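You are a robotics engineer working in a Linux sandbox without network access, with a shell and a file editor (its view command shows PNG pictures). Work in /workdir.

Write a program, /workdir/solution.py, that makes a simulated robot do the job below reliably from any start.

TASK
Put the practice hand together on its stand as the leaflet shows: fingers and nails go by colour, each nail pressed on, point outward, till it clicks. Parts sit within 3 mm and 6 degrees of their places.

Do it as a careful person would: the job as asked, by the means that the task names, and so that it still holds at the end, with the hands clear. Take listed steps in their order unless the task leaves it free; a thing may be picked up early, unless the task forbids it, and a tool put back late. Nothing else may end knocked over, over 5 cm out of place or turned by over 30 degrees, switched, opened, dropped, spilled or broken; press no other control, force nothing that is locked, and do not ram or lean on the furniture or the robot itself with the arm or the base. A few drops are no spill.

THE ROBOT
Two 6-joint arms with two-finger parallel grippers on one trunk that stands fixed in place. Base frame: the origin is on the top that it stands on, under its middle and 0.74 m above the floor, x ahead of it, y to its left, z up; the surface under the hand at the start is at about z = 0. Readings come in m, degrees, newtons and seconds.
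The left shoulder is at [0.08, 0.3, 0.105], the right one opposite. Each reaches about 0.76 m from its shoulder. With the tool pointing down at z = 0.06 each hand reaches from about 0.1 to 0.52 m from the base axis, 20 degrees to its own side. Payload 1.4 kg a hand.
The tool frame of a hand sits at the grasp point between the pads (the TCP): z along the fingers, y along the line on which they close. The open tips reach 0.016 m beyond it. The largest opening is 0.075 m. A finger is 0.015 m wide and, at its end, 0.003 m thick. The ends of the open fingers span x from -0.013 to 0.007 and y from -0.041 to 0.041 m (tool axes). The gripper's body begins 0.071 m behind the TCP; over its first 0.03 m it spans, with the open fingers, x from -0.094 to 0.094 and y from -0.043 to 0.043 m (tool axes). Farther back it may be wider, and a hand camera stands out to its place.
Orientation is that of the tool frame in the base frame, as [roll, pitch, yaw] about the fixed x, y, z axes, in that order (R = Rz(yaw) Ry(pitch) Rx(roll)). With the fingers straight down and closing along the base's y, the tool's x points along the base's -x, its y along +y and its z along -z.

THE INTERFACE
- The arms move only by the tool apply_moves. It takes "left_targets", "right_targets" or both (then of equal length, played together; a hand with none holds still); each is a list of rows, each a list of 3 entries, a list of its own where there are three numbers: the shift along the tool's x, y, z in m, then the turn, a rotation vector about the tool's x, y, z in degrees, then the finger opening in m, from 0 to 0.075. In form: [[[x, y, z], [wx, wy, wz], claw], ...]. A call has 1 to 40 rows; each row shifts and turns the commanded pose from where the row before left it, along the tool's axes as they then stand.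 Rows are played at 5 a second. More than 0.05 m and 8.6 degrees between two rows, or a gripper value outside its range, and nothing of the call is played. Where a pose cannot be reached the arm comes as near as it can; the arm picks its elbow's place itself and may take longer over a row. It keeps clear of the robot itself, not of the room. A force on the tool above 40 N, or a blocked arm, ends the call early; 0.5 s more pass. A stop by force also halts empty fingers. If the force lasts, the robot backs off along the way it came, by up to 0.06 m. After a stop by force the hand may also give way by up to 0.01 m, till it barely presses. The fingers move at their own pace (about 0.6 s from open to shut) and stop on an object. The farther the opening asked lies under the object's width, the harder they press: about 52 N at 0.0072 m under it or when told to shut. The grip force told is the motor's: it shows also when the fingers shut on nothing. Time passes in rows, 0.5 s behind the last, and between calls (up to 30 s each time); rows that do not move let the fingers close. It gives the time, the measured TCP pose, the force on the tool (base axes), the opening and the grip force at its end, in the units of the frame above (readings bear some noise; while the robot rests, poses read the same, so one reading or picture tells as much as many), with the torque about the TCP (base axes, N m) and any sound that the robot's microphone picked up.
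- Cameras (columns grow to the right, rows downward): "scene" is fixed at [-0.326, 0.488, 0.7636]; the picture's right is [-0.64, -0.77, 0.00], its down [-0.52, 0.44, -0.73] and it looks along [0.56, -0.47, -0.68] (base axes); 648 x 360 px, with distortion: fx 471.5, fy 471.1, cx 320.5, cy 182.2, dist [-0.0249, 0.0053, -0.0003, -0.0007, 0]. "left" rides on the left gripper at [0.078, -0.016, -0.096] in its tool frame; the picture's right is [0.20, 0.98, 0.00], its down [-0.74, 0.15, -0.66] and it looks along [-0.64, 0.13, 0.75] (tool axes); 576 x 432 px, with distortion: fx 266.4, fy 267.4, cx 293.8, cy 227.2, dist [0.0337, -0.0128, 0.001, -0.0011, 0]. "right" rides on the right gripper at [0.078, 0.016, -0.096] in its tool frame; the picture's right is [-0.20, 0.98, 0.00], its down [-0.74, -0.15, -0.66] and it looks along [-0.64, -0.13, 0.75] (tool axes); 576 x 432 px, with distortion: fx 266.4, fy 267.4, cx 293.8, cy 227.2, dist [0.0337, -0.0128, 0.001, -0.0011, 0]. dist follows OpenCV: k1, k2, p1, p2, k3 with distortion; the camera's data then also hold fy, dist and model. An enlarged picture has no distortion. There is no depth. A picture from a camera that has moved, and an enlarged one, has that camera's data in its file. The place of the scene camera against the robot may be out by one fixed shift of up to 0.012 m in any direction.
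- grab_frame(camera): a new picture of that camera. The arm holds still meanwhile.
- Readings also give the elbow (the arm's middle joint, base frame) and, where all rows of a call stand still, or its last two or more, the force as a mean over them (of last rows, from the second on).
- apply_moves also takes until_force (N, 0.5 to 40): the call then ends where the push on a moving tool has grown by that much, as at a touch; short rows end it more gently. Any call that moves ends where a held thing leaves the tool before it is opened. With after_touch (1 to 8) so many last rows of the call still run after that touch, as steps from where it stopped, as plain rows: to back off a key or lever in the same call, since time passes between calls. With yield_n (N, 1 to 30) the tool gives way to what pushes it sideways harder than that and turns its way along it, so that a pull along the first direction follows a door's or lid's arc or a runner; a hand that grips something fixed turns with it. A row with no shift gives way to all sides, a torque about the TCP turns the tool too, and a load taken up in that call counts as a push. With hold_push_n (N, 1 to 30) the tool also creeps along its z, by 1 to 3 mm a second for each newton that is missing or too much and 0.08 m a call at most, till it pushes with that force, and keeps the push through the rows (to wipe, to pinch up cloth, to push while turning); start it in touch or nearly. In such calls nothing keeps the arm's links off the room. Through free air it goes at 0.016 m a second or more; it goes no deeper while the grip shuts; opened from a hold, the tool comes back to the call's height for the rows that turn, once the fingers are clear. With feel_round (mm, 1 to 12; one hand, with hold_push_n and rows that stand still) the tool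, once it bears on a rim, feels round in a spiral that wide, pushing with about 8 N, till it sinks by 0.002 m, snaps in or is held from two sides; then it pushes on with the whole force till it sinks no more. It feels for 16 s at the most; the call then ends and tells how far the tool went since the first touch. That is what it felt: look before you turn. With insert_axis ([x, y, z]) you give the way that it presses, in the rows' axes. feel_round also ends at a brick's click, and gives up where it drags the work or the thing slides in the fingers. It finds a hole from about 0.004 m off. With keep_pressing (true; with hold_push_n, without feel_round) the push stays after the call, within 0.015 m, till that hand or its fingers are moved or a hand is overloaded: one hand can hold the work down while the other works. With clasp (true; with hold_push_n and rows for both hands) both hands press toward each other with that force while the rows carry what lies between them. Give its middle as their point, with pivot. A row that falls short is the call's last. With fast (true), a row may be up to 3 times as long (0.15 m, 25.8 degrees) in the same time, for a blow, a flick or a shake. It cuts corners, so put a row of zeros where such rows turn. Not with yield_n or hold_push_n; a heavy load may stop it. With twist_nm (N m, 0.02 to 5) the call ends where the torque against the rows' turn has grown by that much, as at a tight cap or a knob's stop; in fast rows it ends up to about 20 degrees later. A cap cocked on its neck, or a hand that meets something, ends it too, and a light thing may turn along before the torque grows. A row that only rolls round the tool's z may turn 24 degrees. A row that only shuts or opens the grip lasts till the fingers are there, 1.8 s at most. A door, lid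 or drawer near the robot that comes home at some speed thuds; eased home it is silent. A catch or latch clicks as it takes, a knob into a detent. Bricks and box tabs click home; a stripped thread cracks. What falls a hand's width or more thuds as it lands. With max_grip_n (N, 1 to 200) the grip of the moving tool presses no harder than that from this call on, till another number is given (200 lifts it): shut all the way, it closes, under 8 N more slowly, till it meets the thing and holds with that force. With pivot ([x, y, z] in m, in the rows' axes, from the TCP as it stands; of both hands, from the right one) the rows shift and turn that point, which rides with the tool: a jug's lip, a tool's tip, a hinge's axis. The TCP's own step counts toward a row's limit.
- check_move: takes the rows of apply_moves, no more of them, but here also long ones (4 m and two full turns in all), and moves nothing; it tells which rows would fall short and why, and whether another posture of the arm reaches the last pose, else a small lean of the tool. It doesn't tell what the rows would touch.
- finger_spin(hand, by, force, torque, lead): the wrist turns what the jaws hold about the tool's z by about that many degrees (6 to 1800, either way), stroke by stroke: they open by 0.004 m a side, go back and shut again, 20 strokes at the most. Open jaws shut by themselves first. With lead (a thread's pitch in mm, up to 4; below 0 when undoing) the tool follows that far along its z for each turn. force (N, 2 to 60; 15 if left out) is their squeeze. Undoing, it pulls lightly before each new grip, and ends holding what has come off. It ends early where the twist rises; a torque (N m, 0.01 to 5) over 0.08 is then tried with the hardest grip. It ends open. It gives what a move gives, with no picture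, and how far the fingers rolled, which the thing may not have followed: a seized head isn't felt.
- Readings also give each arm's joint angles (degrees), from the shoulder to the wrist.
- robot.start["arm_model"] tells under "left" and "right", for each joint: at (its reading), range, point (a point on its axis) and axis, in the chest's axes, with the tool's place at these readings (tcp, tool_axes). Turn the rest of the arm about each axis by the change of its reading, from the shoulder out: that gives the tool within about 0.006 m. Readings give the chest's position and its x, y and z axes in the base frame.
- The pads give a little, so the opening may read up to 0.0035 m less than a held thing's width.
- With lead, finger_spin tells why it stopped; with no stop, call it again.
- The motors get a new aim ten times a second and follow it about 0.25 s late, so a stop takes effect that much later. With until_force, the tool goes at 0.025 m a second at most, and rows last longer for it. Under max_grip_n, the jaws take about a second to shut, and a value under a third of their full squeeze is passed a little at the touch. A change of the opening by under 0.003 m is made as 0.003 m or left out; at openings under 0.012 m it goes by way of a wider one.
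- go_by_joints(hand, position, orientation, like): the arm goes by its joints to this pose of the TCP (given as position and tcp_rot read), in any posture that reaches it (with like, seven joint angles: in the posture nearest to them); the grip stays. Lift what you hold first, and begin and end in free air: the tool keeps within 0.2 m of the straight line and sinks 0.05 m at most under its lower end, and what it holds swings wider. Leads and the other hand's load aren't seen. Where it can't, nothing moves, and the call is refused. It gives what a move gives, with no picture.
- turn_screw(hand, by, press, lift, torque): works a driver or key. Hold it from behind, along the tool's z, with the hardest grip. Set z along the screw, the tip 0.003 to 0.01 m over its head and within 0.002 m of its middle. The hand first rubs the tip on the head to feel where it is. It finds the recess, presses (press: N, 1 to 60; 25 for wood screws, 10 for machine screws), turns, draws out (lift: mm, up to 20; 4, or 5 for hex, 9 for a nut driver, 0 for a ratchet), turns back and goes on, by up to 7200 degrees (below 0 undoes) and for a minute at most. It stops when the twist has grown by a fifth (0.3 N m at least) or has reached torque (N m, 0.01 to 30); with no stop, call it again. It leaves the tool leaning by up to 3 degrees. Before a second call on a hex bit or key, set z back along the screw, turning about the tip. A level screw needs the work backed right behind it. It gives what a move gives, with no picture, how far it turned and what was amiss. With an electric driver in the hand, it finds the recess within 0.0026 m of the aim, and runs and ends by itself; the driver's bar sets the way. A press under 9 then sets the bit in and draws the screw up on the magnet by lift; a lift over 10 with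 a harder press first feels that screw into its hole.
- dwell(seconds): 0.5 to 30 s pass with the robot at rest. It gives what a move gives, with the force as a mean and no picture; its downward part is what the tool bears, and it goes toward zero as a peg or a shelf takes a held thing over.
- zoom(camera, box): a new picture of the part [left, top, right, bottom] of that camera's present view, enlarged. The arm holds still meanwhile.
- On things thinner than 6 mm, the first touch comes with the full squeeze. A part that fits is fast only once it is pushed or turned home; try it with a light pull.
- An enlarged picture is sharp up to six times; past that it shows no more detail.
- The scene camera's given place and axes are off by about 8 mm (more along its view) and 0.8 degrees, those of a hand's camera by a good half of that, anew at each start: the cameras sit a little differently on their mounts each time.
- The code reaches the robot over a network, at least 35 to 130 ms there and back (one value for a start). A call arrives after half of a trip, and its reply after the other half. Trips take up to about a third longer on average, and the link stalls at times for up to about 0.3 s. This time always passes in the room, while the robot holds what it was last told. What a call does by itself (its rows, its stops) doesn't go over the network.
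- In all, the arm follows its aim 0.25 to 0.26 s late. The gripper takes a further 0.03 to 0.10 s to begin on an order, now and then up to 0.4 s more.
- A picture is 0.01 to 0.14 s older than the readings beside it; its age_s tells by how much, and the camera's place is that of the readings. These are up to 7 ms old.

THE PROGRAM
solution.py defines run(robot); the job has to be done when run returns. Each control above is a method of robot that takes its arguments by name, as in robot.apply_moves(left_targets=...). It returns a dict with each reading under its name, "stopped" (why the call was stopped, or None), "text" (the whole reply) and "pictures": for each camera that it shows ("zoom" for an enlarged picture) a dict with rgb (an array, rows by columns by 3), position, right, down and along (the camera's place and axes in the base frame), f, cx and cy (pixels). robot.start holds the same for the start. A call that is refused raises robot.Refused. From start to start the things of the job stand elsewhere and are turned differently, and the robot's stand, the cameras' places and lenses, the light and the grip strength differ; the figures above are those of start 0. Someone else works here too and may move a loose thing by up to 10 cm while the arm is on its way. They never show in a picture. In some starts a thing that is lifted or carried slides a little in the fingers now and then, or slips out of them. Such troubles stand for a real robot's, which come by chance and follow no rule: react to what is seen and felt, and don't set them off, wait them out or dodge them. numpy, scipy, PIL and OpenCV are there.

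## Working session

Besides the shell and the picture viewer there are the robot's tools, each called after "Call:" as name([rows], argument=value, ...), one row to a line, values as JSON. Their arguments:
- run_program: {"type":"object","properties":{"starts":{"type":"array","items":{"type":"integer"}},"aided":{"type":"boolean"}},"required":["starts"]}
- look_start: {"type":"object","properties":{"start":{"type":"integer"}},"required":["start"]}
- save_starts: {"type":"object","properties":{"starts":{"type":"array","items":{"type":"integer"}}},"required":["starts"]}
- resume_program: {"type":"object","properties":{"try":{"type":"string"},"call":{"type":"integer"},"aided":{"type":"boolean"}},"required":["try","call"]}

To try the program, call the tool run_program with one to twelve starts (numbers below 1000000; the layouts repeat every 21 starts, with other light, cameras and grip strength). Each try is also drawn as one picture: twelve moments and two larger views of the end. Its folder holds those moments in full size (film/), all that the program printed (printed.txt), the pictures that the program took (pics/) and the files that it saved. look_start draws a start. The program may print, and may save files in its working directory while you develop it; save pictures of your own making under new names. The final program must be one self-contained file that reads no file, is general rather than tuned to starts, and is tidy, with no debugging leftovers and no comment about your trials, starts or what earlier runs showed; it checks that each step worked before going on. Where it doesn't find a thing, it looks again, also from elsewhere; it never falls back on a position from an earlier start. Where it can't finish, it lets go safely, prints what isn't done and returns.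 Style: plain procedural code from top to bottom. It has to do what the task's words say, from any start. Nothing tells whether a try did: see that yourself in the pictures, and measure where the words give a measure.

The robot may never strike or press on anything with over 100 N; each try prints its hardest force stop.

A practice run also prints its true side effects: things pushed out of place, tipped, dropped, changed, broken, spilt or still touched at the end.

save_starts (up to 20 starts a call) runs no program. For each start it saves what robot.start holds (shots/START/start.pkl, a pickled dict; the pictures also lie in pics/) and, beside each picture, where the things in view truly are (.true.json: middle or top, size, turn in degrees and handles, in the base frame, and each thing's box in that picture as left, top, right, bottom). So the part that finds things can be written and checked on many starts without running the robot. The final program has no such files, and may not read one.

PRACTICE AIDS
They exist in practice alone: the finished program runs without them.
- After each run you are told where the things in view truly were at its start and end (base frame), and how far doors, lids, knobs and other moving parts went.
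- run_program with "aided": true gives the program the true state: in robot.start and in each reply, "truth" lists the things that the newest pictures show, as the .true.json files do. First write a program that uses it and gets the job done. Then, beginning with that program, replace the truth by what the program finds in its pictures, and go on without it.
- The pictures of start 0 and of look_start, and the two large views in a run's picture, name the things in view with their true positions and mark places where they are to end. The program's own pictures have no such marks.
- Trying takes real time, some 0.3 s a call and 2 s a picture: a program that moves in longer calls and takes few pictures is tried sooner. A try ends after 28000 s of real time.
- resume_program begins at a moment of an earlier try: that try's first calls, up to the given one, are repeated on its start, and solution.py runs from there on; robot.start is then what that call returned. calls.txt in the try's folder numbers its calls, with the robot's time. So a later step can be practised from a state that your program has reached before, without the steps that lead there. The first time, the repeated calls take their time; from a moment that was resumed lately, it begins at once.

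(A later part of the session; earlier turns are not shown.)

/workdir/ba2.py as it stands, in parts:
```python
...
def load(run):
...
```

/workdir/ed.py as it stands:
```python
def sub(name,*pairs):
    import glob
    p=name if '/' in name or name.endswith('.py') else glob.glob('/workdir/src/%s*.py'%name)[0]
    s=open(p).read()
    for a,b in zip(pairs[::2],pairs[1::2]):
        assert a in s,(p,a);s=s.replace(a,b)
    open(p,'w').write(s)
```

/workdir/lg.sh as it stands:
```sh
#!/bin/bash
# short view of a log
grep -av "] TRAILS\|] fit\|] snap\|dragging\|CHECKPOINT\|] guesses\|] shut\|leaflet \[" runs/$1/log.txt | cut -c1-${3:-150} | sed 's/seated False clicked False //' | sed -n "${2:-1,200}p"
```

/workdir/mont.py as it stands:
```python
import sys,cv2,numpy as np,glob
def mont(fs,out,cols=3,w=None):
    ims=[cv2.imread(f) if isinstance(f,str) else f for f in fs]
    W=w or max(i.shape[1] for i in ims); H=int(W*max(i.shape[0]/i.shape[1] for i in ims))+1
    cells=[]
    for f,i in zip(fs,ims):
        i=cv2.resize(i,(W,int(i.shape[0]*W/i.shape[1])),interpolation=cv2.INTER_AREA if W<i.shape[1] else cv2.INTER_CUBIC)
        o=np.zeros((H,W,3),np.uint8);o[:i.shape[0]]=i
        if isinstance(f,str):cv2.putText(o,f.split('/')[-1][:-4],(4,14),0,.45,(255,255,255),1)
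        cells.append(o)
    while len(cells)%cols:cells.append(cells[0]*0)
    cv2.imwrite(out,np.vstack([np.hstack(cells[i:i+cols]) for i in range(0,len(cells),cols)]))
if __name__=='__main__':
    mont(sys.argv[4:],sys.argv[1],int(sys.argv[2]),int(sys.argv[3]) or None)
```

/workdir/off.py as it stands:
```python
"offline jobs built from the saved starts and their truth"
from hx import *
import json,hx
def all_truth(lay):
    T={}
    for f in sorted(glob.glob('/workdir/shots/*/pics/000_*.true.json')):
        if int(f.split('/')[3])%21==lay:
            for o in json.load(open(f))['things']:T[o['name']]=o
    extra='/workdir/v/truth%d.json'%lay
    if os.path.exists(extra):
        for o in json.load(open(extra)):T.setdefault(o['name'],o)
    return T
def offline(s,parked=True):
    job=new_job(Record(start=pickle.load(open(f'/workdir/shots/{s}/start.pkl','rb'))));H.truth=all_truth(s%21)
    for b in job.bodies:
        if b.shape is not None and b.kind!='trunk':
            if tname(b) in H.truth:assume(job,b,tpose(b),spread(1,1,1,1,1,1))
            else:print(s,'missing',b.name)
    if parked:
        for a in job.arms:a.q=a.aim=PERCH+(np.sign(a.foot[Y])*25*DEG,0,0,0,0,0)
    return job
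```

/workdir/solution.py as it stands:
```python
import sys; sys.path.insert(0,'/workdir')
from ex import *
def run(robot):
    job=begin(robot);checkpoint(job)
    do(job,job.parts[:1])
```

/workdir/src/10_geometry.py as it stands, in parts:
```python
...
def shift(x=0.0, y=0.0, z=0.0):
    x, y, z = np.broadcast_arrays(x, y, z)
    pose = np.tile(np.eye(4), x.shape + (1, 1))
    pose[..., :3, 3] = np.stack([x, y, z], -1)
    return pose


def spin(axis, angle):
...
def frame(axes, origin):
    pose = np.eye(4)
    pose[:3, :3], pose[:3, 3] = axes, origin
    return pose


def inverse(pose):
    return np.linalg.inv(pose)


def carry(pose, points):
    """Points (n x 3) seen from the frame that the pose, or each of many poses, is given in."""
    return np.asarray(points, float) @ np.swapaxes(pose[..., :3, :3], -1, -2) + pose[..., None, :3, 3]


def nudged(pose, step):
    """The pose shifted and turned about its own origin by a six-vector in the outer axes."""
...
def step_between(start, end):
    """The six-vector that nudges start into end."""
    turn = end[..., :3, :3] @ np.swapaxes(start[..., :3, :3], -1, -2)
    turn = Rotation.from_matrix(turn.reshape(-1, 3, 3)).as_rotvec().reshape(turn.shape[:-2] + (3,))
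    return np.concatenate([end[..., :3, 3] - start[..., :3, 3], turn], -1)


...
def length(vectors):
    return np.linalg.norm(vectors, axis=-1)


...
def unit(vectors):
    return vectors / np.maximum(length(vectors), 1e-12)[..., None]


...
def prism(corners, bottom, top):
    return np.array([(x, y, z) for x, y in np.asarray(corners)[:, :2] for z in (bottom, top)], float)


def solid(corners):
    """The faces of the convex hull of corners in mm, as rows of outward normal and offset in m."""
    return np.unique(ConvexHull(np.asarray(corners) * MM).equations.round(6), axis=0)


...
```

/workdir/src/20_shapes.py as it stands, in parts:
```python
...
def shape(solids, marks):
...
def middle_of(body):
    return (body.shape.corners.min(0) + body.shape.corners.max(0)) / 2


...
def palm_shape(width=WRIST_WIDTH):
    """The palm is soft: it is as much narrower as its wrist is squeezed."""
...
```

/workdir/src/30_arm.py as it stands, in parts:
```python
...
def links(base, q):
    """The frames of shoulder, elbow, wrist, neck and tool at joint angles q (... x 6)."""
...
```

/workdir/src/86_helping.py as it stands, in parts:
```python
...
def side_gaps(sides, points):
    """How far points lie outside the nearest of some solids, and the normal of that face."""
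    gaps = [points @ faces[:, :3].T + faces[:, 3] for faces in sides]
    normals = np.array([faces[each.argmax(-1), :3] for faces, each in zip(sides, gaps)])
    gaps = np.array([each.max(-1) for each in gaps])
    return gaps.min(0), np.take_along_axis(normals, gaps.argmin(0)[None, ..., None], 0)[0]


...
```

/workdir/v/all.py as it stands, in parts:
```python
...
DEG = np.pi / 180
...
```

View /workdir/runs/036_start15/film.png

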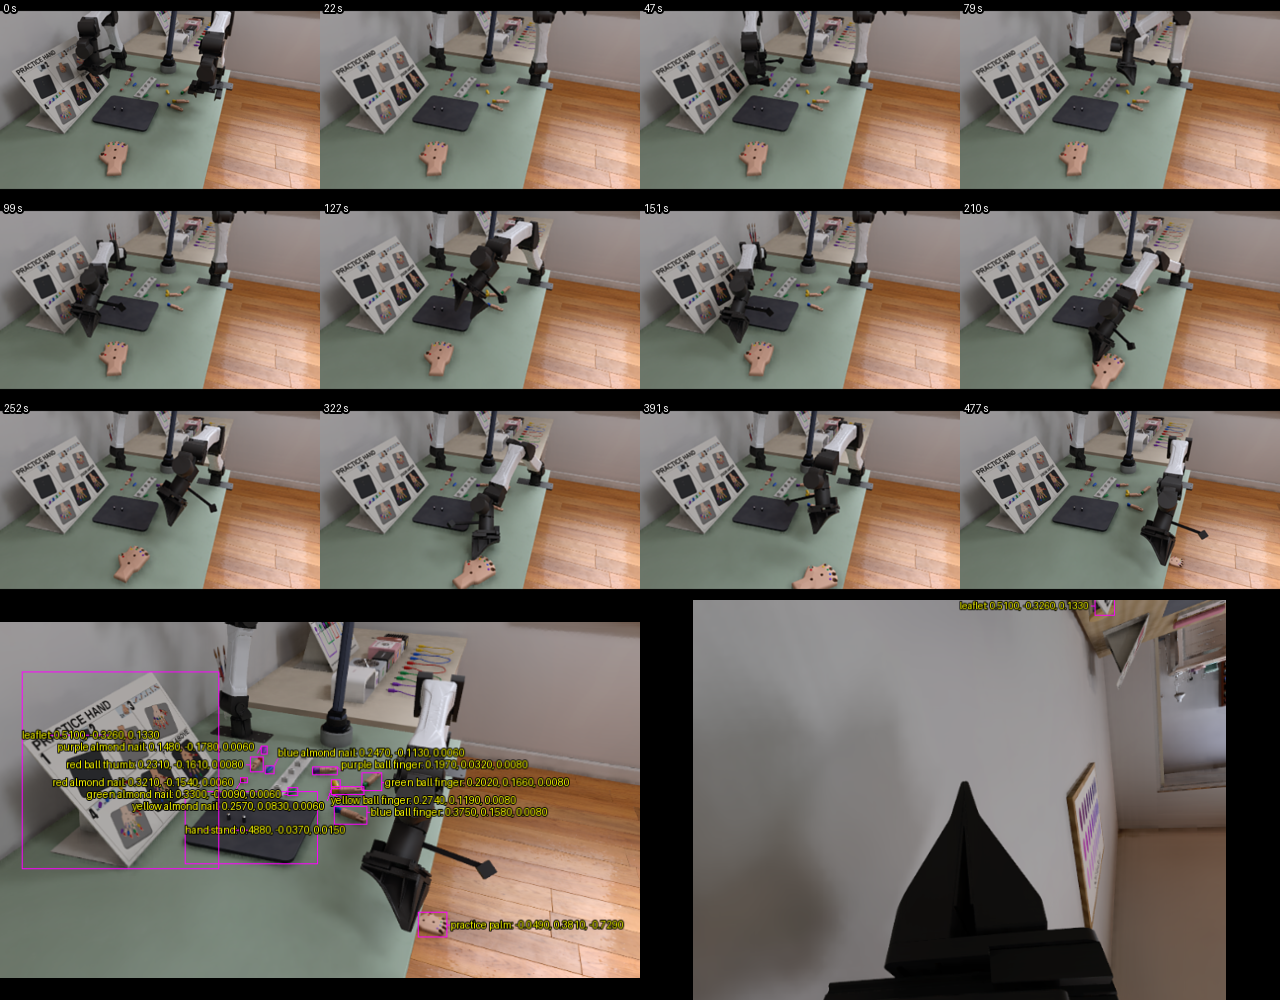

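```bash
cd /workdir && ./lg.sh 036_start1 1,200 185 | grep -av "renewed" | tail -n +34; tail -12 runs/036_start15/log.txt | cut -c1-200; tail -12 runs/036_start15/calls.txt | cut -c1-250; ls runs/036_start15/pics | tail -8
```

```text
[369]  force 3 [-0.2 -0.4 -0.1]
[370]  force 6 [-0.2 -0.6 -0.4]
[372] set in 0 0 [-0.4  0.3 16.9 -0.1 -3.8  0.1] TRUE off [-1.1 -0.7 15.   0. ] tilt 5
[379]  force 3 [-0.7 -0.4 -0.2]
[380]  force 6 [-0.7 -0.4 -0.7]
[382] set in 0 -1.8 [-1.3 -3.  18.2  0.  -3.1  0.2] TRUE off [-1.6 -3.6 17.   0. ] tilt 4
[401]  force 3 [-0.2 -0.5 -0.1]
[402]  force 6 [-0.3 -1.  -0.8]
[404] set in 0 1.8 [-1.4  1.9 17.4  0.1 -4.4  0.3] TRUE off [-2.8  1.7 16.   1. ] tilt 5
[424]  force 3 [-0.4 -0.1 -0.5]
[425]  force 6 [-0.  -0.2 -1.4]
[427] set in 1.8 0 [ 0.2  1.   5.4  0.4 -3.3 -0.2] TRUE off [-1.   0.3  6.   0. ] tilt 4
[430] review palm [ 2.3  1.5  5.  -1.4 -3.7  1.1] TRUE off [0.  0.2 0.  0. ] tilt 0
[430] advance palm [ 0.1  0.1  0.  -0.1 -0.   0.3] seated True clicked False T [ 516. -108.   23.] yaw 9 tilt 0
[430] DONE palm TRUE off [0.  0.2 0.  0. ] tilt 0
[448] fit 56 left palm m0.93 n50 s0.7 [-0.4 -0.6 -0.2 -0.1  0.1  0. ]
[449] fit 57 left palm m0.92 n69 s0.5 [ 0.1  0.2  0.2  0.  -0.   0. ]
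[459] TEXT heard: thud, thud
[459] nudged T [ 124.  358. -682.] yaw 108 tilt 110
[460] advance palm [-502.5  502.8 -751.4   -0.1    0.1   -0.8] seated False clicked False T [ -49.  381. -729.] yaw 4 tilt 0
[460] SETBACK the palm is out of reach
[469] advance palm [-502.5  502.8 -751.4   -0.1    0.1   -0.8] seated False clicked False T [ -49.  381. -729.] yaw 4 tilt 0
[469] SETBACK the palm is out of reach
[477] advance palm [-502.5  502.8 -751.4   -0.1    0.1   -0.8] seated False clicked False T [ -49.  381. -729.] yaw 4 tilt 0
[477] SETBACK the palm is out of reach
[477] FAILED palm TRUE off [-499.8  506.  -752.    -1. ] tilt 0
[477] CHECKPOINT 200
189 448.1 s apply_moves
190 448.2 s zoom
191 449.4 s apply_moves
192 449.5 s zoom
193 450.9 s apply_moves
194 451.7 s apply_moves
195 452.6 s apply_moves
196 458.8 s apply_moves
197 460.4 s apply_moves
198 467.9 s apply_moves
199 469.3 s apply_moves
200 477.0 s apply_moves
220_zoom.json
220_zoom.png
223_zoom.json
223_zoom.png
227_zoom.json
227_zoom.png
229_zoom.json
229_zoom.png
```

```bash
cd /workdir && for r in 026_start1 027_start1 028_start1 029_start1 030_start1 031_start1 033_start1; do echo == $r; ls runs/$r/log.txt >/dev/null 2>&1 && grep -a "\] drag \|advance palm\|\] touch" runs/$r/log.txt | sed 's/advance palm .*T /   at /' | cut -c1-175 | head -16; done 2>&1 | head -75; grep -a "dragging" runs/030_start1/log.txt | cut -c1-140 | sed -n 1,60p | awk 'NR%2==0'
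```

```text
== 026_start1
[101] drag left [-0.2  0.2] touch [693.9  81.2  20.3] [ 684.6   85.7   34.1   74.6  -39.7 -175. ] [-13.6  63.7  41.5  35.2   6.2 -88.6]
[109] touch [-4.6  2.  -7.4  0.8  1.6  0.2] T [712.  81.  11.] yaw -6 tilt 0
[144] drag left [-0.1  0.1] touch [691.9  84.3  20.5] [ 682.8   87.1   35.5 -132.1   32.4 -161.7] [-24.7  64.1  40.3  39.7  -8.5 104.8]
[158] touch [-4.1  0.1 -7.3  0.3  1.4 -0.2] T [708.  83.  10.] yaw -7 tilt 0
== 027_start1
[83]    at [712.  81.  11.] yaw -6 tilt 0
[83] drag left [-45.2   5.   15.8] 9 [668.   94.7  30.3 -78.6  25.  145. ] [-16.9  63.3  37.9  41.   20.   62.8] [-100.   70.    0.]
[91]    at [712.  81.  11.] yaw -6 tilt 0
[91] drag left [-45.2   5.   15.8] 9 [670.6  88.2  30.2 -63.9  25.  145. ] [-19.8  62.9  39.2  36.5   8.7  48.8] [-110.   80.    0.]
[104] touch [ -4.2   4.5 -10.8   0.9  -0.    1.1] T [712.  81.  11.] yaw -6 tilt 0
[130]    at [643. 121.  11.] yaw -15 tilt 0
[130] drag left [  0.  -19.1  18.8] 9 [644.5  98.8  34.2 -63.9  15.  145. ] [-17.7  62.1  36.6  46.5  15.5  46.1] [-80.  50.   0.]
[145] touch [-3.1 -0.3 -1.8  1.3  1.2  0.2] T [643. 121.  11.] yaw -15 tilt 0
[165]    at [606. 146.  11.] yaw -21 tilt 0
[165] drag left [ 0.  19.1 18.8] 9 [624.  162.7  34.6 -43.8  -0.  145. ] [-10.5  56.7  44.8  48.2  18.4  28.4] [-90.  30.   0.]
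[181] touch [-2.5  1.3 -2.8  0.6  0.8  0.2] T [606. 146.  11.] yaw -21 tilt 0
[199]    at [544. 166.  11.] yaw 1 tilt 0
[231]    at [152. 125.  11.] yaw -174 tilt 0
[265]    at [152. 125.  11.] yaw -174 tilt 0
[292]    at [152. 125.  11.] yaw -174 tilt 0
[329]    at [152. 125.  11.] yaw -174 tilt 0
== 028_start1
== 029_start1
[80]    at [712.  81.  11.] yaw -6 tilt 0
[80] drag left [-45.2   5.   15.8] 9 [668.   94.7  30.3 -78.6  25.  145. ] [-16.9  63.3  37.9  41.   20.   62.8] [-120.   80.    0.]
[96]    at [712.  81.  11.] yaw -6 tilt 0
[96] drag left [-45.2   5.   15.8] 9 [671.3  85.7  30.  -64.1  25.  145. ] [-20.   63.8  37.7  37.2   8.7  48.8] [-100.   80.    0.]
[111] touch [-3.2 -0.5 -5.3  0.   2.3 -0.7] T [712.  81.  11.] yaw -6 tilt 0
[133]    at [631. 128.  11.] yaw -15 tilt 0
[133] drag left [  0.  -19.1  18.8] 9 [635.8 106.7  34.5 -48.5  10.  145. ] [-18.   59.6  40.6  44.7   9.7  30.6] [-80.  40.   0.]
[151] touch [-2.1  0.9 -3.9  0.6  0.9 -0.8] T [631. 128.  11.] yaw -15 tilt 0
[172]    at [604. 149.  11.] yaw -15 tilt 0
[172] drag left [ 0.  19.1 18.8] 9 [618.5 167.   34.8 -43.6   0.  145. ] [-10.1  54.2  49.5  46.1  18.4  28.4] [-90.  30.   0.]
[185] touch [-0.5  2.6 -5.2  0.6  1.2 -0.1] T [604. 149.  11.] yaw -15 tilt 0
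[205]    at [546. 168.  11.] yaw 5 tilt 0
[225]    at [546. 168.  11.] yaw 5 tilt 0
[254]    at [ 308. -138.   11.] yaw 110 tilt 0
[281]    at [ 509. -103.   44.] yaw 9 tilt 4
[283]    at [ 510. -106.   46.] yaw 11 tilt 4
== 030_start1
[82]    at [712.  81.  11.] yaw -6 tilt 0
[82] drag left [-45.2   5.   15.8] 9 [668.   94.7  30.3 -78.6  25.  145. ] [-16.9  63.3  37.9  41.   20.   62.8] [-120.   80.    0.]
[91]    at [712.  81.  11.] yaw -6 tilt 0
[91] drag left [-45.2   5.   15.8] 9 [672.   89.8  30.4 -63.7  25.  145. ] [-19.6  63.4  38.4  37.    8.7  48.8] [-120.   90.    0.]
[101] touch [-3.5  0.4 -3.7  0.7  0.9  0.3] T [712.  81.  10.] yaw -6 tilt 0
[126]    at [711.  82.  11.] yaw -7 tilt 0
[126] drag left [-45.2   5.   15.8] 9 [670.7  91.1  30.2 -63.7  25.  145. ] [-19.6  62.5  40.   36.1   8.7  48.8] [-100.   80.    0.]
[138] touch [-4.2  5.1 -8.7  0.9  1.6  0.4] T [711.  82.  11.] yaw -7 tilt 0
[160]    at [647. 119.  11.] yaw -14 tilt 0
[160] drag left [ 0.  19.1 18.8] 9 [658.3 134.5  34.3 -45.3  15.  145. ] [-16.2  61.5  38.1  43.    5.4  32.1] [-90.  50.   0.]
[177] touch [-1.7  0.6 -3.6  0.4  1.8 -0.1] T [647. 119.  10.] yaw -14 tilt 0
[197]    at [621. 137.  11.] yaw -6 tilt 0
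[197] drag left [ 0.  19.1 18.8] 9 [632.3 157.8  34.7 -29.    0.  145. ] [-12.3  56.1  46.4  43.7   9.5  13.8] [-100.   40.    0.]
[213] touch [-0.9  1.  -4.9  1.   0.5  0.3] T [621. 137.  11.] yaw -6 tilt 0
[238]    at [567. 160.  11.] yaw 9 tilt 0
[238] drag left [ 0.  19.1 18.8] 7 [573.  181.1  35.  -58.1   0.  155. ] [-10.6  53.2  47.9  61.4  18.1  44.7] [-70.  10.   0.]
== 031_start1
== 033_start1
[83]    at [712.  81.  11.] yaw -6 tilt 0
[83] drag left [-45.2   5.   15.8] 9 [667.7  92.8  30.3 -63.6  25.  145. ] [-19.5  61.   43.   34.7   8.7  48.8] [-120.   80.    0.]
[91]    at [712.  81.  11.] yaw -6 tilt 0
[91] drag left [-45.2   5.   15.8] 9 [667.5  95.9  29.8 -78.5  30.  145. ] [-17.4  56.8  52.6  28.7  17.7  63.9] [-120.   80.    0.]
[105] touch [-2.4  1.5 -5.6  1.3  0.2  0.8] T [712.  81.  11.] yaw -6 tilt 0
[140]    at [703.   1.  11.] yaw -15 tilt 0
[140] drag left [-45.2   5.   15.8] 9 [661.9 101.2  30.  -78.2  25.  145. ] [-16.5  59.6  45.   37.6  20.   62.9] [-120.   80.    0.]
[164]    at [703.   1.  11.] yaw -15 tilt 0
[164] drag left [-45.2   5.   15.8] 9 [658.7  22.2  28.6 -84.7  35.  145. ] [-24.4  59.   51.2  23.9  15.4  65.1] [-10.  80.   0.]
[184] touch [-3.   4.2 -6.5  1.3  1.2  0.5] T [703.   1.  11.] yaw -15 tilt 0
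[197]    at [696.   8.  11.] yaw -19 tilt 0
[197] drag left [-45.2   5.   15.8] 9 [654.9  31.4  29.3 -84.2  30.  145. ] [-23.2  61.4  44.   32.7  17.7  63.9] [ 0. 80.  0.]
[210] touch [-2.3  0.7 -7.5  1.   0.6  0.3] T [696.   8.  11.] yaw -19 tilt 0
[230]    at [696.   8.  11.] yaw -19 tilt 0
[230] drag left [-31.8  55.5  15.8] 9 [683.3  73.1  28.5 -79.9  35.  145. ] [-19.5  60.3  48.9  25.   15.4  65.1] [ 0. 80.  0.]
[252] touch [-2.7  1.  -3.2 -0.1  0.6  0. ] T [696.   8.  10.] yaw -19 tilt 0
[103] dragging [ -5.6  -3.3 -17.8   0.6   2.1  -0.6] [651.  102.5  -0.9] T [711.  82.  10.] yaw -7 tilt 0
[106] dragging [ -4.4  -8.3 -16.9  -0.4   1.5  -1.2] [632.5 127.2   0. ] T [711.  82.  11.] yaw -7 tilt 0
[108] dragging [ -4.5  -7.3 -15.8  -0.2   2.1  -1. ] [592.4 148.4   1.1] T [711.  82.  11.] yaw -7 tilt 0
[111] dragging [ -5.1  -5.2 -15.1  -0.1   2.1  -0.6] [551.8 170.9   1.8] T [711.  82.  11.] yaw -7 tilt 0
[140] dragging [ 3.9 -3.8 -9.5 -0.3 -0.4 -0.2] [662.  107.3   6.8] T [701.  86.  11.] yaw -8 tilt 0
[142] dragging [  1.4 -11.   -9.4  -1.1  -0.2  -1.1] [649.5 119.7   7. ] T [688.  96.  11.] yaw -11 tilt 0
[145] dragging [  1.9 -10.5  -8.6  -1.1   0.2  -1.5] [620.  140.2   7.8] T [660. 114.  11.] yaw -13 tilt 0
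[148] dragging [ -3.1  -3.4 -14.9  -0.1   1.5  -0.5] [574.7 167.7   1.4] T [647. 119.  11.] yaw -14 tilt 0
[179] dragging [ 1.9 -9.8 -5.4 -0.6 -0.6 -1. ] [664.7 143.2  14.1] T [647. 119.  11.] yaw -14 tilt 0
[181] dragging [  7.2 -13.9  -3.   -1.4  -1.7  -1.4] [640.4 159.   16.6] T [630. 132.  11.] yaw -9 tilt 0
[184] dragging [  7.6 -10.7  -0.6  -1.3  -1.4  -1.1] [610.7 172.4  19.1] T [622. 137.  10.] yaw -7 tilt 0
[186] dragging [ -5.   -0.2 -18.6  -0.2   2.9  -0.2] [567.  183.3   0.9] T [621. 137.  11.] yaw -6 tilt 0
[215] dragging [ 5.3 -8.7 -5.8 -0.8 -0.9 -1.1] [629.  165.8  14. ] T [618. 140.  11.] yaw -5 tilt 0
[217] dragging [ 9.  -8.9 -2.3 -1.  -2.  -0.9] [603.  175.6  17.5] T [600. 150.  11.] yaw 1 tilt 0
[220] dragging [14.2 -3.8 -1.9 -0.7 -2.4 -0.2] [578.3 180.8  18. ] T [578. 156.  11.] yaw 7 tilt 0
[222] dragging [ 9.1 -3.3 -0.3 -0.3 -1.6 -0.2] [543.  191.4  19.6] T [567. 160.  10.] yaw 9 tilt 0
[256] dragging [15.3 -2.9 -3.   0.4 -3.3 -0.6] [561.2 187.4  16.7] T [561. 161.  11.] yaw 11 tilt 0
[258] dragging [16.1 -1.9 -2.5 -0.1 -3.3 -0.4] [542.  188.2  17.2] T [545. 164.  11.] yaw 16 tilt 0
[260] dragging [16.8  0.  -1.9  0.  -3.5 -0.4] [522.8 190.4  17.8] T [528. 166.  11.] yaw 21 tilt 0
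```

```bash
cd /workdir && grep -a "fit .* palm" runs/036_start6/log.txt | head -24 | cut -c1-100; python3 mont.py v/a.png 4 400 $(for n in 15 16 17 18 19 20 21 22 23 24 25 26; do printf "runs/036_start6/f%03d.jpg " $n; done)
```

```text
[102] fit 20 right palm m1.00 n35 s0.8 [-1.7 -0.1 -1.  -0.   0.2  0.8]
[103] fit 21 right palm m0.97 n35 s0.8 [-0.3  0.3  0.1 -0.   0.2 -0.1]
[126] fit 22 left palm m0.88 n91 s0.8 [ 0.4  2.7 -0.1  0.1 -0.1  0.4]
[134] fit 23 left palm m0.85 n95 s0.9 [-0.4 -0.5 -0.5 -0.2  0.1 -0.3]
[148] fit 24 right palm m0.94 n60 s1.6 [-1.6 -2.3  0.2 -0.1 -0.   0.1]
[149] fit 25 right palm m0.84 n48 s0.9 [-0.1 -0.3 -0.4  0.   0.2 -0. ]
[176] fit 26 left palm m0.88 n99 s0.3 [-0.4  1.  -0.1  0.   0.1  0.3]
[185] fit 27 left palm m0.85 n95 s0.8 [ 0.2  0.5 -0.8  0.  -0.   0.2]
[191] fit 28 left palm None
[196] fit 29 left palm m0.96 n108 s0.5 [ 0.3 -0.  -0.5  0.  -0.   0.3]
[205] fit 30 left palm m0.86 n96 s1.4 [-1.3 -0.7  0.7 -0.1  0.1 -0.1]
[212] fit 31 left palm m0.76 n35 s5.7 [-5.2 -2.6  1.8 -0.5  0.1 -0. ]
[214] fit 32 left palm m0.22 n10 s0.9 [ 0.1  0.7 -0.2  0.   0.   0. ]
[226] fit 33 left palm m0.88 n98 s2.2 [-3.7 -2.   2.  -0.  -0.2 -0.2]
[234] fit 34 left palm m0.77 n86 s1.0 [ 0.3  0.8 -0.6  0.1  0.1 -0.1]
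[241] fit 35 left palm None
[246] fit 36 left palm m0.89 n100 s1.5 [-2.9 -1.4  1.1  0.1 -0.2 -0.3]
[254] fit 37 left palm m0.81 n91 s2.4 [ 1.7  2.1 -1.6  0.   0.2  0.2]
[267] fit 38 left palm None
[273] fit 39 left palm m0.96 n107 s0.7 [ 0.9  0.6 -0.7  0.   0.  -0.2]
[280] fit 40 left palm m0.79 n89 s4.9 [-5.2 -4.5  2.6 -0.4 -0.  -0.6]
[290] fit 41 left palm None
[294] fit 42 left palm m0.90 n101 s1.0 [-2.1  0.1  0.2  0.1 -0.2 -0.4]
[303] fit 43 left palm m0.91 n102 s2.1 [ 0.9  1.9 -1.6  0.1  0.2  0.3]
```

View /workdir/v/a.png

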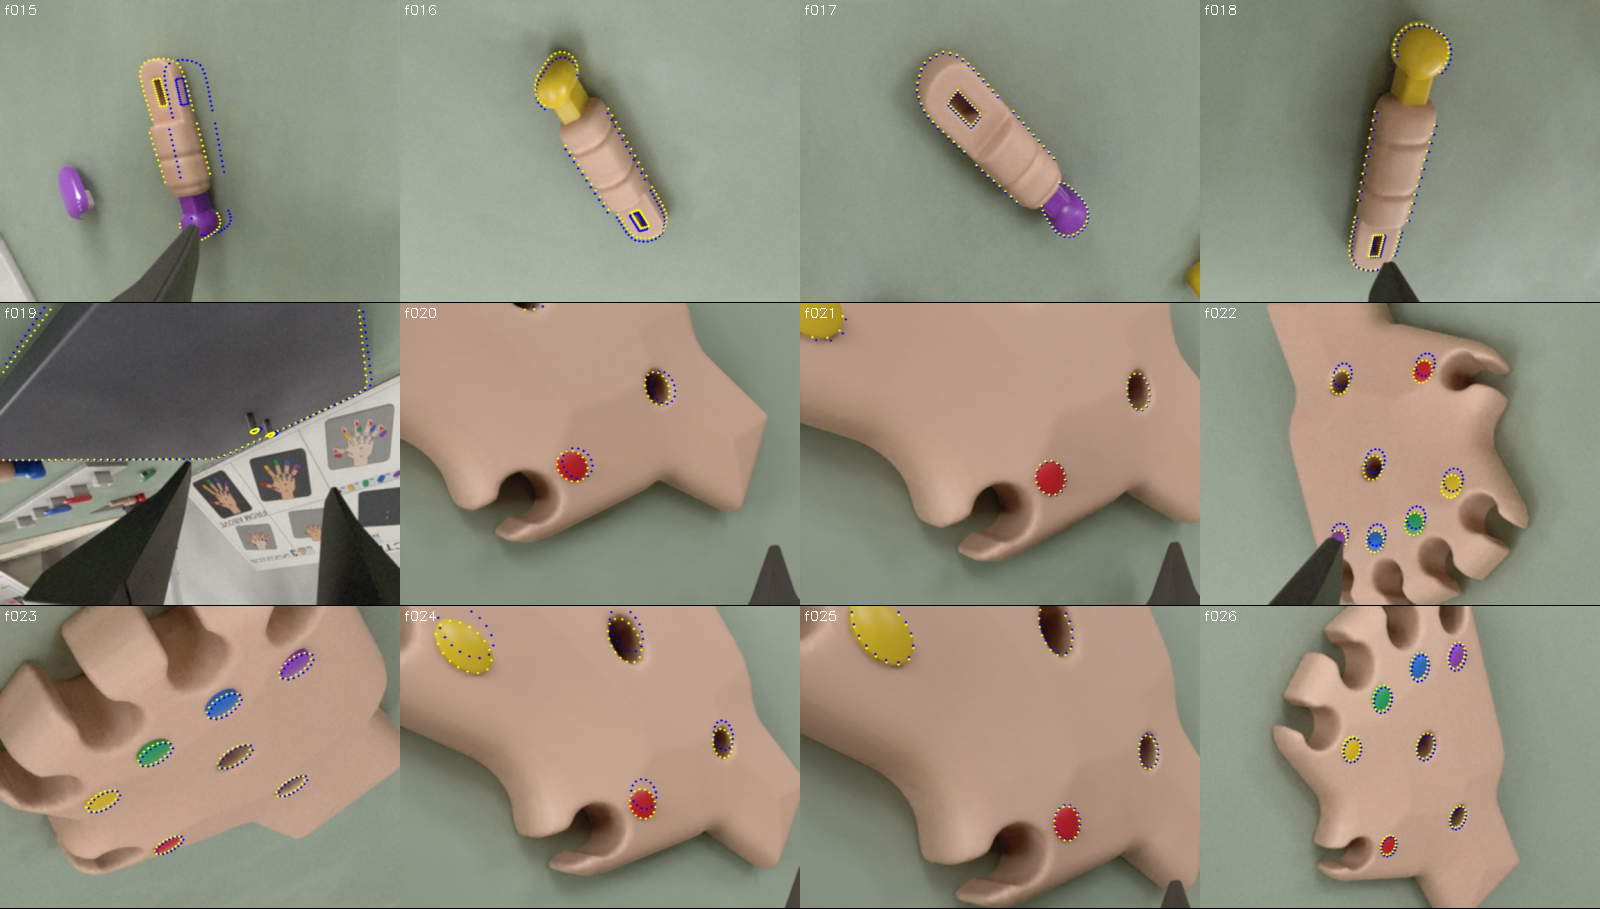

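```bash
cd /workdir && cat > t8.py <<'E'
from off import *
import re
S=[]
def nums(s):return np.array(re.findall(r'-?\d+\.?\d*',s),float)
def org(t):return shift(t[0]*MM,t[1]*MM)@spin(Z,t[3]*DEG)@shift(.0072,.0029)
for r in (1,6,15):
    L=open(f'runs/036_start{r}/log.txt').read().split('\n');cur=None
    for i,l in enumerate(L):
        if 'advance palm' in l:
            t=nums(l.split(' T ')[1])
            if cur and cur.get('done') and t[2]>0 and t[0]<800:cur['end']=org(t);S.append(cur)
            cur=dict(start=org(t))
        if '] nudge ' in l:
            v=nums(l.split('worth')[1]);cur['T0']=frame(Rotation.from_euler('ZXY',v[4:7],degrees=True).as_matrix(),v[1:4]*MM);cur['p1']=v[7:10]*MM;cur['foot']=np.array([.06,.3 if 'left' in l else -.3,0])
            est=shift(v[13]*MM,v[14]*MM)@spin(Z,v[15]*DEG);cur['fix']=cur['start']@inverse(est)
        if '] nudged' in l:cur['done']=1
print(len(S))
b=Record(shape=palm_shape());mid=middle_of(b)
sides=[solid(prism(p/MM,-1000,1000)) for p in b.shape.parts]
zs=np.linspace(15,-34,26);d,bk,th=np.array(JAW_SLICES[::-1],float).T
J=np.array([(x,s*np.interp(z,d,th),z) for z in zs for x in (np.interp(z,d,bk),7.2) for s in(-1,1)])*MM
def sim(s,mu,g,short,top):
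    P=s['start'].copy();T0=s['T0'];p0=T0[:3,3];n=int((length(s['p1']-p0)-short)/.001);u=unit(s['p1']-p0);bear=lambda p:np.arctan2(*(p-s['foot'])[[1,0]])
    for k in range(n):
        p=p0+u*k*.001;T=s['fix']@shift(*p)@spin(Z,bear(p)-bear(p0))@frame(T0[:3,:3],0)
        pts=carry(inverse(P)@T,J);pts=pts[pts[:,2]<top];gap,nn=side_gaps(sides,pts);i=gap.argmin()
        if gap[i]>0:continue
        normal=nn[i];way=P[:3,:3].T@u;lever=np.cross(UP,pts[i]-mid)/g;tangent=np.cross(UP,normal)
        force=way-lever*dot(lever,way)/(1+dot(lever,lever))
        force=tangent*np.clip(dot(force,tangent)/np.maximum(-dot(force,normal),1e-6),-mu,mu)-normal
        force*=-gap[i]/np.maximum(1-dot(lever,force)*dot(lever,normal),.3)
        P=P@nudged(shift(*mid),np.r_[force,UP*dot(lever,force)/g])@shift(*-mid)
    return P
def res(P,Q):return np.r_[(carry(P,[mid])-carry(Q,[mid]))[0,:2]*1000,step_between(Q,P)[5]/DEG]
if __name__=='__main__':
  for mu in (0,.15,.3,.6,1):
    for g in (.038,.05):
        for short in (.008,.016):
            R=np.array([res(sim(s,mu,g,short,.019),s['end']) for s in S]);print(mu,g,short,'mean',R.mean(0),'rms',np.sqrt((R**2).mean(0)))
E
timeout 500 python3 t8.py
```

```text
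16
0 0.038 0.008 mean [ 8.   8.3 -5.3] rms [11.9 16.2 18.5]
0 0.038 0.016 mean [ 7.2  4.  -3.2] rms [10.6 12.5 17.8]
0 0.05 0.008 mean [ 7.1  9.9 -1.7] rms [10.6 16.7 15.5]
0 0.05 0.016 mean [ 6.5  5.4 -0.3] rms [ 9.4 12.9 15.1]
0.15 0.038 0.008 mean [ 2.1 10.4 -8.7] rms [ 8.6 16.4 17.4]
0.15 0.038 0.016 mean [ 1.8  5.8 -6.9] rms [ 7.1 11.9 16.3]
0.15 0.05 0.008 mean [-0.2 13.  -4.6] rms [ 8.4 18.2 13.7]
0.15 0.05 0.016 mean [-0.4  7.9 -3.2] rms [ 7.1 13.3 13.1]
0.3 0.038 0.008 mean [-1.6 11.4 -9.7] rms [ 8.7 16.8 17.9]
0.3 0.038 0.016 mean [-1.5  6.5 -7.8] rms [ 7.4 12.  16.3]
0.3 0.05 0.008 mean [-4.3 14.  -7.1] rms [ 9.1 18.7 12.6]
0.3 0.05 0.016 mean [-3.9  8.5 -5.7] rms [ 7.9 13.4 11.2]
0.6 0.038 0.008 mean [ -3.7  13.4 -12.1] rms [ 9.2 18.1 17.2]
0.6 0.038 0.016 mean [-3.1  8.3 -9.8] rms [ 8.1 12.9 14.9]
0.6 0.05 0.008 mean [-6.9 15.8 -7.4] rms [10.8 20.  12.3]
0.6 0.05 0.016 mean [-5.9 10.2 -5.5] rms [ 9.4 14.4 10.9]
1 0.038 0.008 mean [ -3.9  15.2 -13.7] rms [ 9.4 19.  18.1]
1 0.038 0.016 mean [ -3.3  10.1 -11.7] rms [ 8.2 13.6 16.1]
1 0.05 0.008 mean [-7.1 16.6 -7.2] rms [11.3 20.7 11.8]
1 0.05 0.016 mean [-6.2 11.3 -5.6] rms [10.  15.1 10.5]
```

```bash
cd /workdir && awk '$2>98 && $2<120' runs/036_start1/calls.txt; grep -a "^\[1[01][0-9]\]" runs/036_start1/log.txt | cut -c1-160; python3 - <<'E'
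import numpy as np
np.set_printoptions(precision=2,suppress=True,linewidth=200)
for r in (1,6,15):
    m=np.load(f'/workdir/runs/036_start{r}/misses.npy');D=np.pi/180
    for lo,hi in ((0,1),(1,10),(10,400)):
        k=(m[:,0]>=lo*D)&(m[:,0]<hi*D);d=np.linalg.norm(m[k,1:4],axis=1)*1000
        print(r,lo,hi,k.sum(),'miss mm pct',np.percentile(d,[50,80,95,100]),'mean z',m[k,3].mean()*1000)
    print(m[-1,7:]/D)
E
```

```text
48 98.9 s apply_moves
49 98.9 s zoom
50 100.5 s apply_moves
51 101.3 s apply_moves
52 102.0 s apply_moves
53 102.8 s apply_moves
54 103.5 s apply_moves
55 104.3 s apply_moves
56 105.0 s apply_moves
57 105.8 s apply_moves
58 106.6 s apply_moves
59 112.8 s apply_moves
60 114.1 s apply_moves
61 114.9 s go_by_joints
62 115.8 s apply_moves
63 117.2 s apply_moves
[113] nudged T [704. 131.  11.] yaw -23 tilt 0
[114] DESYNC right [ -4.2  -3.3 -27.3  -1.9   2.9   0. ] at [25.8 72.2 38.3  8.8 -0.5 90. ]
[115] renewed right [0.05, -0.2, 0.25, -0.35, -0.09, 0.06]
[115] SETBACK the right arm was held up
1 0 1 74 miss mm pct [1.91 5.61 7.74 8.9 ] mean z 1.5910596789961475
1 1 10 38 miss mm pct [ 3.99  8.24 16.16 27.85] mean z -1.4005379514998717
1 10 400 43 miss mm pct [3.13 4.38 6.49 8.18] mean z 0.5994455844396948
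[-0.01 -0.68 -0.62  0.01 -0.86 -0.    0.12  0.64  0.2   0.22  0.22  0.17]
6 0 1 18 miss mm pct [1.52 2.41 3.76 3.76] mean z -0.3567129639293767
6 1 10 25 miss mm pct [2.91 5.69 6.96 7.61] mean z -1.1289388791897488
6 10 400 59 miss mm pct [ 3.16  5.87  7.75 11.62] mean z 1.0312384071668672
[-0.09 -0.2   0.56 -0.24  0.06 -0.11  0.17  0.84  0.27  0.28  0.25  0.18]
15 0 1 24 miss mm pct [1.58 2.36 2.97 5.2 ] mean z -0.12840043384145367
15 1 10 36 miss mm pct [ 3.71  6.85  9.63 11.47] mean z -2.3683296231231448
15 10 400 48 miss mm pct [3.09 4.7  6.48 8.05] mean z 0.6508863792741201
[-0.01  0.73 -1.71  0.91 -0.08  0.07  0.12  0.88  0.24  0.29  0.22  0.17]
```

```bash
cd /workdir && python3 - <<'E'
import numpy as np
np.set_printoptions(precision=2,suppress=True,linewidth=200)
m=np.load('/workdir/runs/036_start1/misses.npy');D=np.pi/180
for r in list(m[12:27])+list(m[-42:-18]):print('%5.1f'%(r[0]/D),(r[1:4]*1000).round(1),r[7:13]/D,r[13:]/D)
E
ls runs/034_start19 runs/035_start1 | head -30; git -C /workdir status 2>/dev/null | head -1; sed -n 1,75p e1.py | head -0
```

```text
147.4 [0.1 0.1 0.8] [-0.17  0.09 -0.16  0.1  -0.07  0.04] [0.17 0.54 0.33 0.28 0.33 0.25]
 63.4 [-0.6  0.4 -1.3] [-0.18  0.11 -0.13  0.1  -0.07 -0.13] [0.17 0.54 0.34 0.28 0.33 0.27]
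 75.8 [-2.   0.5 -2.1] [-0.15  0.04 -0.12  0.05 -0.   -0.13] [0.16 0.53 0.34 0.27 0.34 0.27]
 73.0 [-1.1 -1.2  2.6] [-0.14  0.06 -0.19 -0.04 -0.06 -0.07] [0.17 0.53 0.32 0.29 0.35 0.28]
 89.9 [-1.1 -0.4  3.3] [ 0.05 -0.13  0.07 -0.14  0.04  0.06] [0.19 0.54 0.2  0.29 0.36 0.23]
  4.5 [ 0.6 -1.8  1.8] [ 0.07  0.05 -0.11  0.02  0.1   0.13] [0.19 0.59 0.26 0.27 0.35 0.25]
  4.1 [ 1.3 -0.1  8.3] [ 0.18  0.13 -0.03 -0.13  0.21  0.18] [0.21 0.6  0.27 0.29 0.36 0.25]
  0.7 [2.4 0.1 8.6] [ 0.15  0.49 -0.16  0.01 -0.01  0.18] [0.2  0.67 0.25 0.27 0.33 0.25]
  0.4 [ 2.6 -0.   8.2] [ 0.15  0.8  -0.16  0.37 -0.23 -0.05] [0.2  0.73 0.25 0.18 0.36 0.22]
  0.3 [ 2.6 -0.2  7.6] [ 0.15  0.97  0.09  0.73 -0.17 -0.26] [0.2  0.76 0.21 0.27 0.35 0.18]
  0.5 [2.1 1.7 7.3] [ 0.33  1.21 -0.23  1.09 -0.17 -0.26] [0.17 0.8  0.2  0.4  0.35 0.18]
  0.1 [2.4 1.2 7.2] [ 0.33  1.42 -0.55  1.45 -0.17 -0.26] [0.17 0.83 0.2  0.48 0.35 0.18]
  0.5 [2.7 1.  6.8] [ 0.33  1.52 -0.37  1.81 -0.17 -0.26] [0.17 0.85 0.2  0.48 0.35 0.18]
  0.5 [3.1 0.9 6.8] [ 0.33  1.63 -0.63  2.17 -0.17 -0.26] [0.17 0.87 0.2  0.48 0.35 0.18]
  0.2 [2.9 1.1 6.8] [ 0.33  1.58 -0.27  2.53 -0.17 -0.57] [0.17 0.86 0.2  0.48 0.35 0.17]
  0.2 [0.4 1.  1.2] [ 0.15 -0.51 -1.05  0.03 -0.75  0.15] [0.12 0.83 0.2  0.2  0.22 0.17]
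  0.3 [-0.5 -0.4  0.1] [ 0.01 -0.43 -1.05  0.1  -0.75  0.15] [0.12 0.82 0.2  0.21 0.22 0.17]
  0.2 [0.9 0.7 1. ] [ 0.01 -0.45 -1.05 -0.02 -0.75  0.15] [0.12 0.82 0.2  0.19 0.22 0.17]
  0.2 [-0.8  1.4 -1.3] [ 0.01 -0.45 -0.82  0.03 -0.75  0.15] [0.12 0.82 0.2  0.19 0.22 0.17]
  0.8 [ 0.3  0.7 -0.7] [-0.1  -0.47 -0.96  0.08 -0.75  0.06] [0.14 0.82 0.22 0.2  0.22 0.19]
  0.3 [ 1.9 -1.5  0.6] [-0.1  -0.69 -0.64 -0.12 -0.77 -0.14] [0.14 0.86 0.27 0.23 0.22 0.17]
  0.9 [ 2.3 -0.1  1.9] [ 0.06 -0.98 -0.28 -0.41 -0.7  -0.09] [0.16 0.88 0.37 0.28 0.22 0.18]
  0.3 [-0.3 -0.8  1.5] [ 0.1  -1.34  0.08 -0.77 -0.73 -0.02] [0.17 0.88 0.52 0.35 0.22 0.19]
  1.0 [2.6 1.1 0.3] [ 0.1  -1.12 -0.28 -0.71 -0.8  -0.02] [0.17 0.88 0.44 0.36 0.23 0.19]
  0.4 [1.7 0.  1.3] [ 0.1  -1.45  0.08 -0.81 -0.74 -0.2 ] [0.17 0.83 0.29 0.38 0.23 0.17]
  0.5 [-1.3  0.2 -1.3] [ 0.1  -1.45  0.38 -0.68 -0.74  0.03] [0.17 0.83 0.24 0.4  0.23 0.17]
  0.5 [ 2.  -0.5  0.8] [-0.06 -1.37  0.02 -0.59 -0.94 -0.14] [0.14 0.84 0.2  0.41 0.22 0.17]
  0.8 [-2.2  0.3 -0.1] [ 0.12 -1.36  0.21 -0.42 -0.94 -0.14] [0.12 0.84 0.2  0.39 0.22 0.17]
  0.8 [ 0.3  0.6 -0.6] [ 0.12 -1.36  0.21 -0.72 -0.9  -0.14] [0.12 0.84 0.2  0.34 0.23 0.17]
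  0.8 [-1.1 -0.1 -1.5] [ 0.12 -1.36 -0.1  -0.49 -0.84 -0.14] [0.12 0.84 0.2  0.3  0.24 0.17]
  0.4 [1.  0.3 0.3] [ 0.12 -1.   -0.46 -0.24 -0.9  -0.14] [0.12 0.73 0.2  0.34 0.23 0.17]
  0.2 [-0.6 -0.2 -1.5] [ 0.12 -1.01 -0.46 -0.11 -0.86  0.09] [0.12 0.73 0.2  0.32 0.24 0.17]
  0.3 [-0.3  0.3 -0.8] [ 0.12 -1.01 -0.7  -0.09 -0.85  0.09] [0.12 0.73 0.2  0.32 0.24 0.17]
  0.5 [-0.1  0.5  2.8] [ 0.12 -1.16 -0.39 -0.26 -1.05  0.09] [0.12 0.75 0.2  0.35 0.22 0.17]
  0.3 [0.3 0.5 2.2] [ 0.12 -0.9  -0.64  0.02 -0.94  0.09] [0.12 0.71 0.2  0.31 0.22 0.17]
  0.3 [-0.1  0.3  0.8] [ 0.12 -0.83 -0.35 -0.08 -0.88  0.09] [0.12 0.72 0.2  0.32 0.23 0.17]
  0.1 [-0.3 -0.1 -0.3] [ 0.12 -0.66 -0.67  0.24 -0.87  0.09] [0.12 0.75 0.2  0.27 0.23 0.17]
  0.7 [1.  0.3 1.1] [ 0.12 -0.67 -0.67  0.24 -0.82  0.09] [0.12 0.75 0.2  0.27 0.24 0.17]
  2.0 [-3.4  1.2  1.5] [ 0.12 -1.03 -0.31  0.05 -0.9   0.09] [0.12 0.65 0.2  0.3  0.23 0.17]
runs/034_start19:
L.pkl
calls.txt
film
film.png
log.txt
pics
printed.txt
solution.py

runs/035_start1:
L.pkl
calls.txt
f001.jpg
film
film.png
log.txt
pics
printed.txt
solution.py
```

```bash
cd /workdir && cat runs/035_start1/solution.py; python3 - <<'E'
import pickle,numpy as np
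np.set_printoptions(precision=2,suppress=True,linewidth=200)
L=pickle.load(open('/workdir/runs/035_start1/L.pkl','rb'));print(len(L),L[0])
E
```

```text
import sys; sys.path.insert(0,'/workdir')
from ex import *
def run(robot):
    job=new_job(Spy(robot));L=[]
    for a in job.arms:
        follow(job,a,sweep(a,a.q,np.r_[a.q[0],LOOKOUT[1:]]),False)
        follow(job,a,np.vstack([sweep(a,a.q,PERCH),sweep(a,PERCH,PERCH+(np.sign(a.foot[Y])*25*DEG,0,0,0,0,0))]),False)
    snap(job,job.scene)
    for b in [job.leaflet,job.stand,job.holder]+job.parts:
        if tname(b) in H.truth:assume(job,b,tpose(b),spread(3,3,.3,.3,.3,2))
    import hx;hx.trails_by=lambda a:0
    room=survey_room(job);R=job.random
    for a in job.arms:
        park(job,other_arm(job,a));n=0;renew_aim(job,a)
        while n<36:
            s=-np.sign(a.foot[Y])*R.uniform(-20,90);r=R.uniform(.22,.56)
            T=shift(*a.foot)@spin(Z,s*DEG)@shift(r,0,R.uniform(.08,.13))@spin(Y,-R.uniform(0,30)*DEG)@spin(X,R.uniform(-20,20)*DEG)@spin(Z,R.uniform(-100,100)*DEG)@DOWN;q=joints_for(a.base,T)
            w=R.choice([-1,1],6)*2.5*DEG
            if joint_room(q)<1*DEG or travel_gaps(job,room,a,np.array([q,q+w,q-w])).min()<.03 or not plan_travel(job,a,q+w):continue
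            try:
                travel(job,a,q+w);o=[]
                for k in (1,-1):
                    send(job,a,np.array([q+k*w*f for f in (1,1,1,.7,.4,.2,.1,0,0)]));o.append(a.q.copy())
                L.append((a.side,q,np.sign(w),o));n+=1
            except Setback as e:say(e)
    pickle.dump(L,open('L.pkl','wb'))
72 ('left', array([-0.85,  0.17,  1.79,  1.17, -0.22, -1.42]), array([1., 1., 1., 1., 1., 1.]), [array([-0.85,  0.19,  1.79,  1.17, -0.21, -1.41]), array([-0.86,  0.17,  1.78,  1.17, -0.22, -1.43])])
```

```bash
cd /workdir && python3 - <<'E'
from hx import *
np.set_printoptions(precision=2)
for run in ('035_start1','035_start19'):
  L=pickle.load(open(f'/workdir/runs/{run}/L.pkl','rb'))
  for side in('left','right'):
    R=[]
    for s,q,w,o in L:
        if s!=side:continue
        T=links(np.eye(4),q)[-1];lag=np.array([q-o[0],q-o[1]])/DEG
        R.append(np.r_[length(T[:2,3]),lag.mean(0),(lag[1]-lag[0])*w/2])
    R=np.array(R);R=R[np.argsort(R[:,0])]
    for g in np.array_split(R,3):print(run,side,'r %.2f'%g[:,0].mean(),'centre',g[:,1:7].mean(0),'sd',g[:,1:7].std(0),'band',g[:,7:].mean(0),'sd',g[:,7:].std(0))
E
```

```text
035_start1 left r 0.29 centre [ 0.04 -0.19 -0.22  0.23  0.02 -0.01] sd [0.16 0.11 0.22 0.21 0.11 0.18] band [0.15 0.43 0.43 0.28 0.37 0.3 ] sd [0.1  0.17 0.18 0.17 0.1  0.09]
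035_start1 left r 0.37 centre [-0.   -0.18 -0.26  0.2  -0.02  0.07] sd [0.1  0.17 0.24 0.23 0.09 0.08] band [0.16 0.57 0.28 0.32 0.35 0.35] sd [0.06 0.17 0.2  0.16 0.09 0.09]
035_start1 left r 0.45 centre [ 0.05 -0.17 -0.36  0.31  0.08  0.09] sd [0.1  0.2  0.26 0.18 0.11 0.11] band [0.15 0.67 0.33 0.25 0.33 0.35] sd [0.04 0.13 0.25 0.2  0.11 0.08]
035_start1 right r 0.28 centre [-0.11  0.02 -0.28  0.1   0.03 -0.05] sd [0.06 0.12 0.16 0.15 0.1  0.08] band [0.26 0.47 0.46 0.37 0.4  0.35] sd [0.08 0.13 0.09 0.1  0.11 0.13]
035_start1 right r 0.36 centre [-0.15 -0.   -0.39  0.34 -0.05 -0.12] sd [0.09 0.15 0.2  0.19 0.11 0.11] band [0.27 0.62 0.29 0.3  0.35 0.25] sd [0.06 0.09 0.12 0.08 0.09 0.09]
035_start1 right r 0.45 centre [-0.14  0.16 -0.68  0.43 -0.06 -0.11] sd [0.05 0.21 0.46 0.35 0.08 0.1 ] band [0.24 0.74 0.18 0.29 0.34 0.27] sd [0.05 0.11 0.32 0.15 0.1  0.09]
035_start19 left r 0.26 centre [-0.04 -0.07 -0.45  0.31  0.1  -0.02] sd [0.11 0.16 0.19 0.16 0.15 0.13] band [0.21 0.36 0.39 0.39 0.44 0.26] sd [0.09 0.11 0.1  0.14 0.1  0.11]
035_start19 left r 0.34 centre [ 0.01 -0.14 -0.4   0.24  0.09  0.01] sd [0.12 0.13 0.37 0.28 0.11 0.11] band [0.19 0.45 0.33 0.27 0.4  0.23] sd [0.09 0.15 0.17 0.15 0.09 0.08]
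035_start19 left r 0.42 centre [ 0.02 -0.22 -0.37  0.21  0.05  0.01] sd [0.07 0.16 0.4  0.26 0.09 0.12] band [0.19 0.64 0.26 0.34 0.35 0.27] sd [0.07 0.15 0.19 0.18 0.08 0.1 ]
035_start19 right r 0.25 centre [ 0.12 -0.05 -0.09  0.03  0.07  0.23] sd [0.13 0.17 0.17 0.15 0.1  0.17] band [0.1  0.39 0.36 0.35 0.35 0.18] sd [0.08 0.09 0.12 0.1  0.12 0.14]
035_start19 right r 0.32 centre [ 0.03  0.04 -0.08 -0.09  0.07  0.1 ] sd [0.13 0.15 0.18 0.16 0.12 0.11] band [0.19 0.52 0.31 0.28 0.38 0.29] sd [0.09 0.15 0.09 0.11 0.06 0.1 ]
035_start19 right r 0.46 centre [-0.01 -0.07 -0.1   0.02  0.07  0.05] sd [0.11 0.19 0.29 0.21 0.13 0.14] band [0.21 0.71 0.19 0.25 0.39 0.34] sd [0.09 0.19 0.32 0.19 0.14 0.1 ]
```

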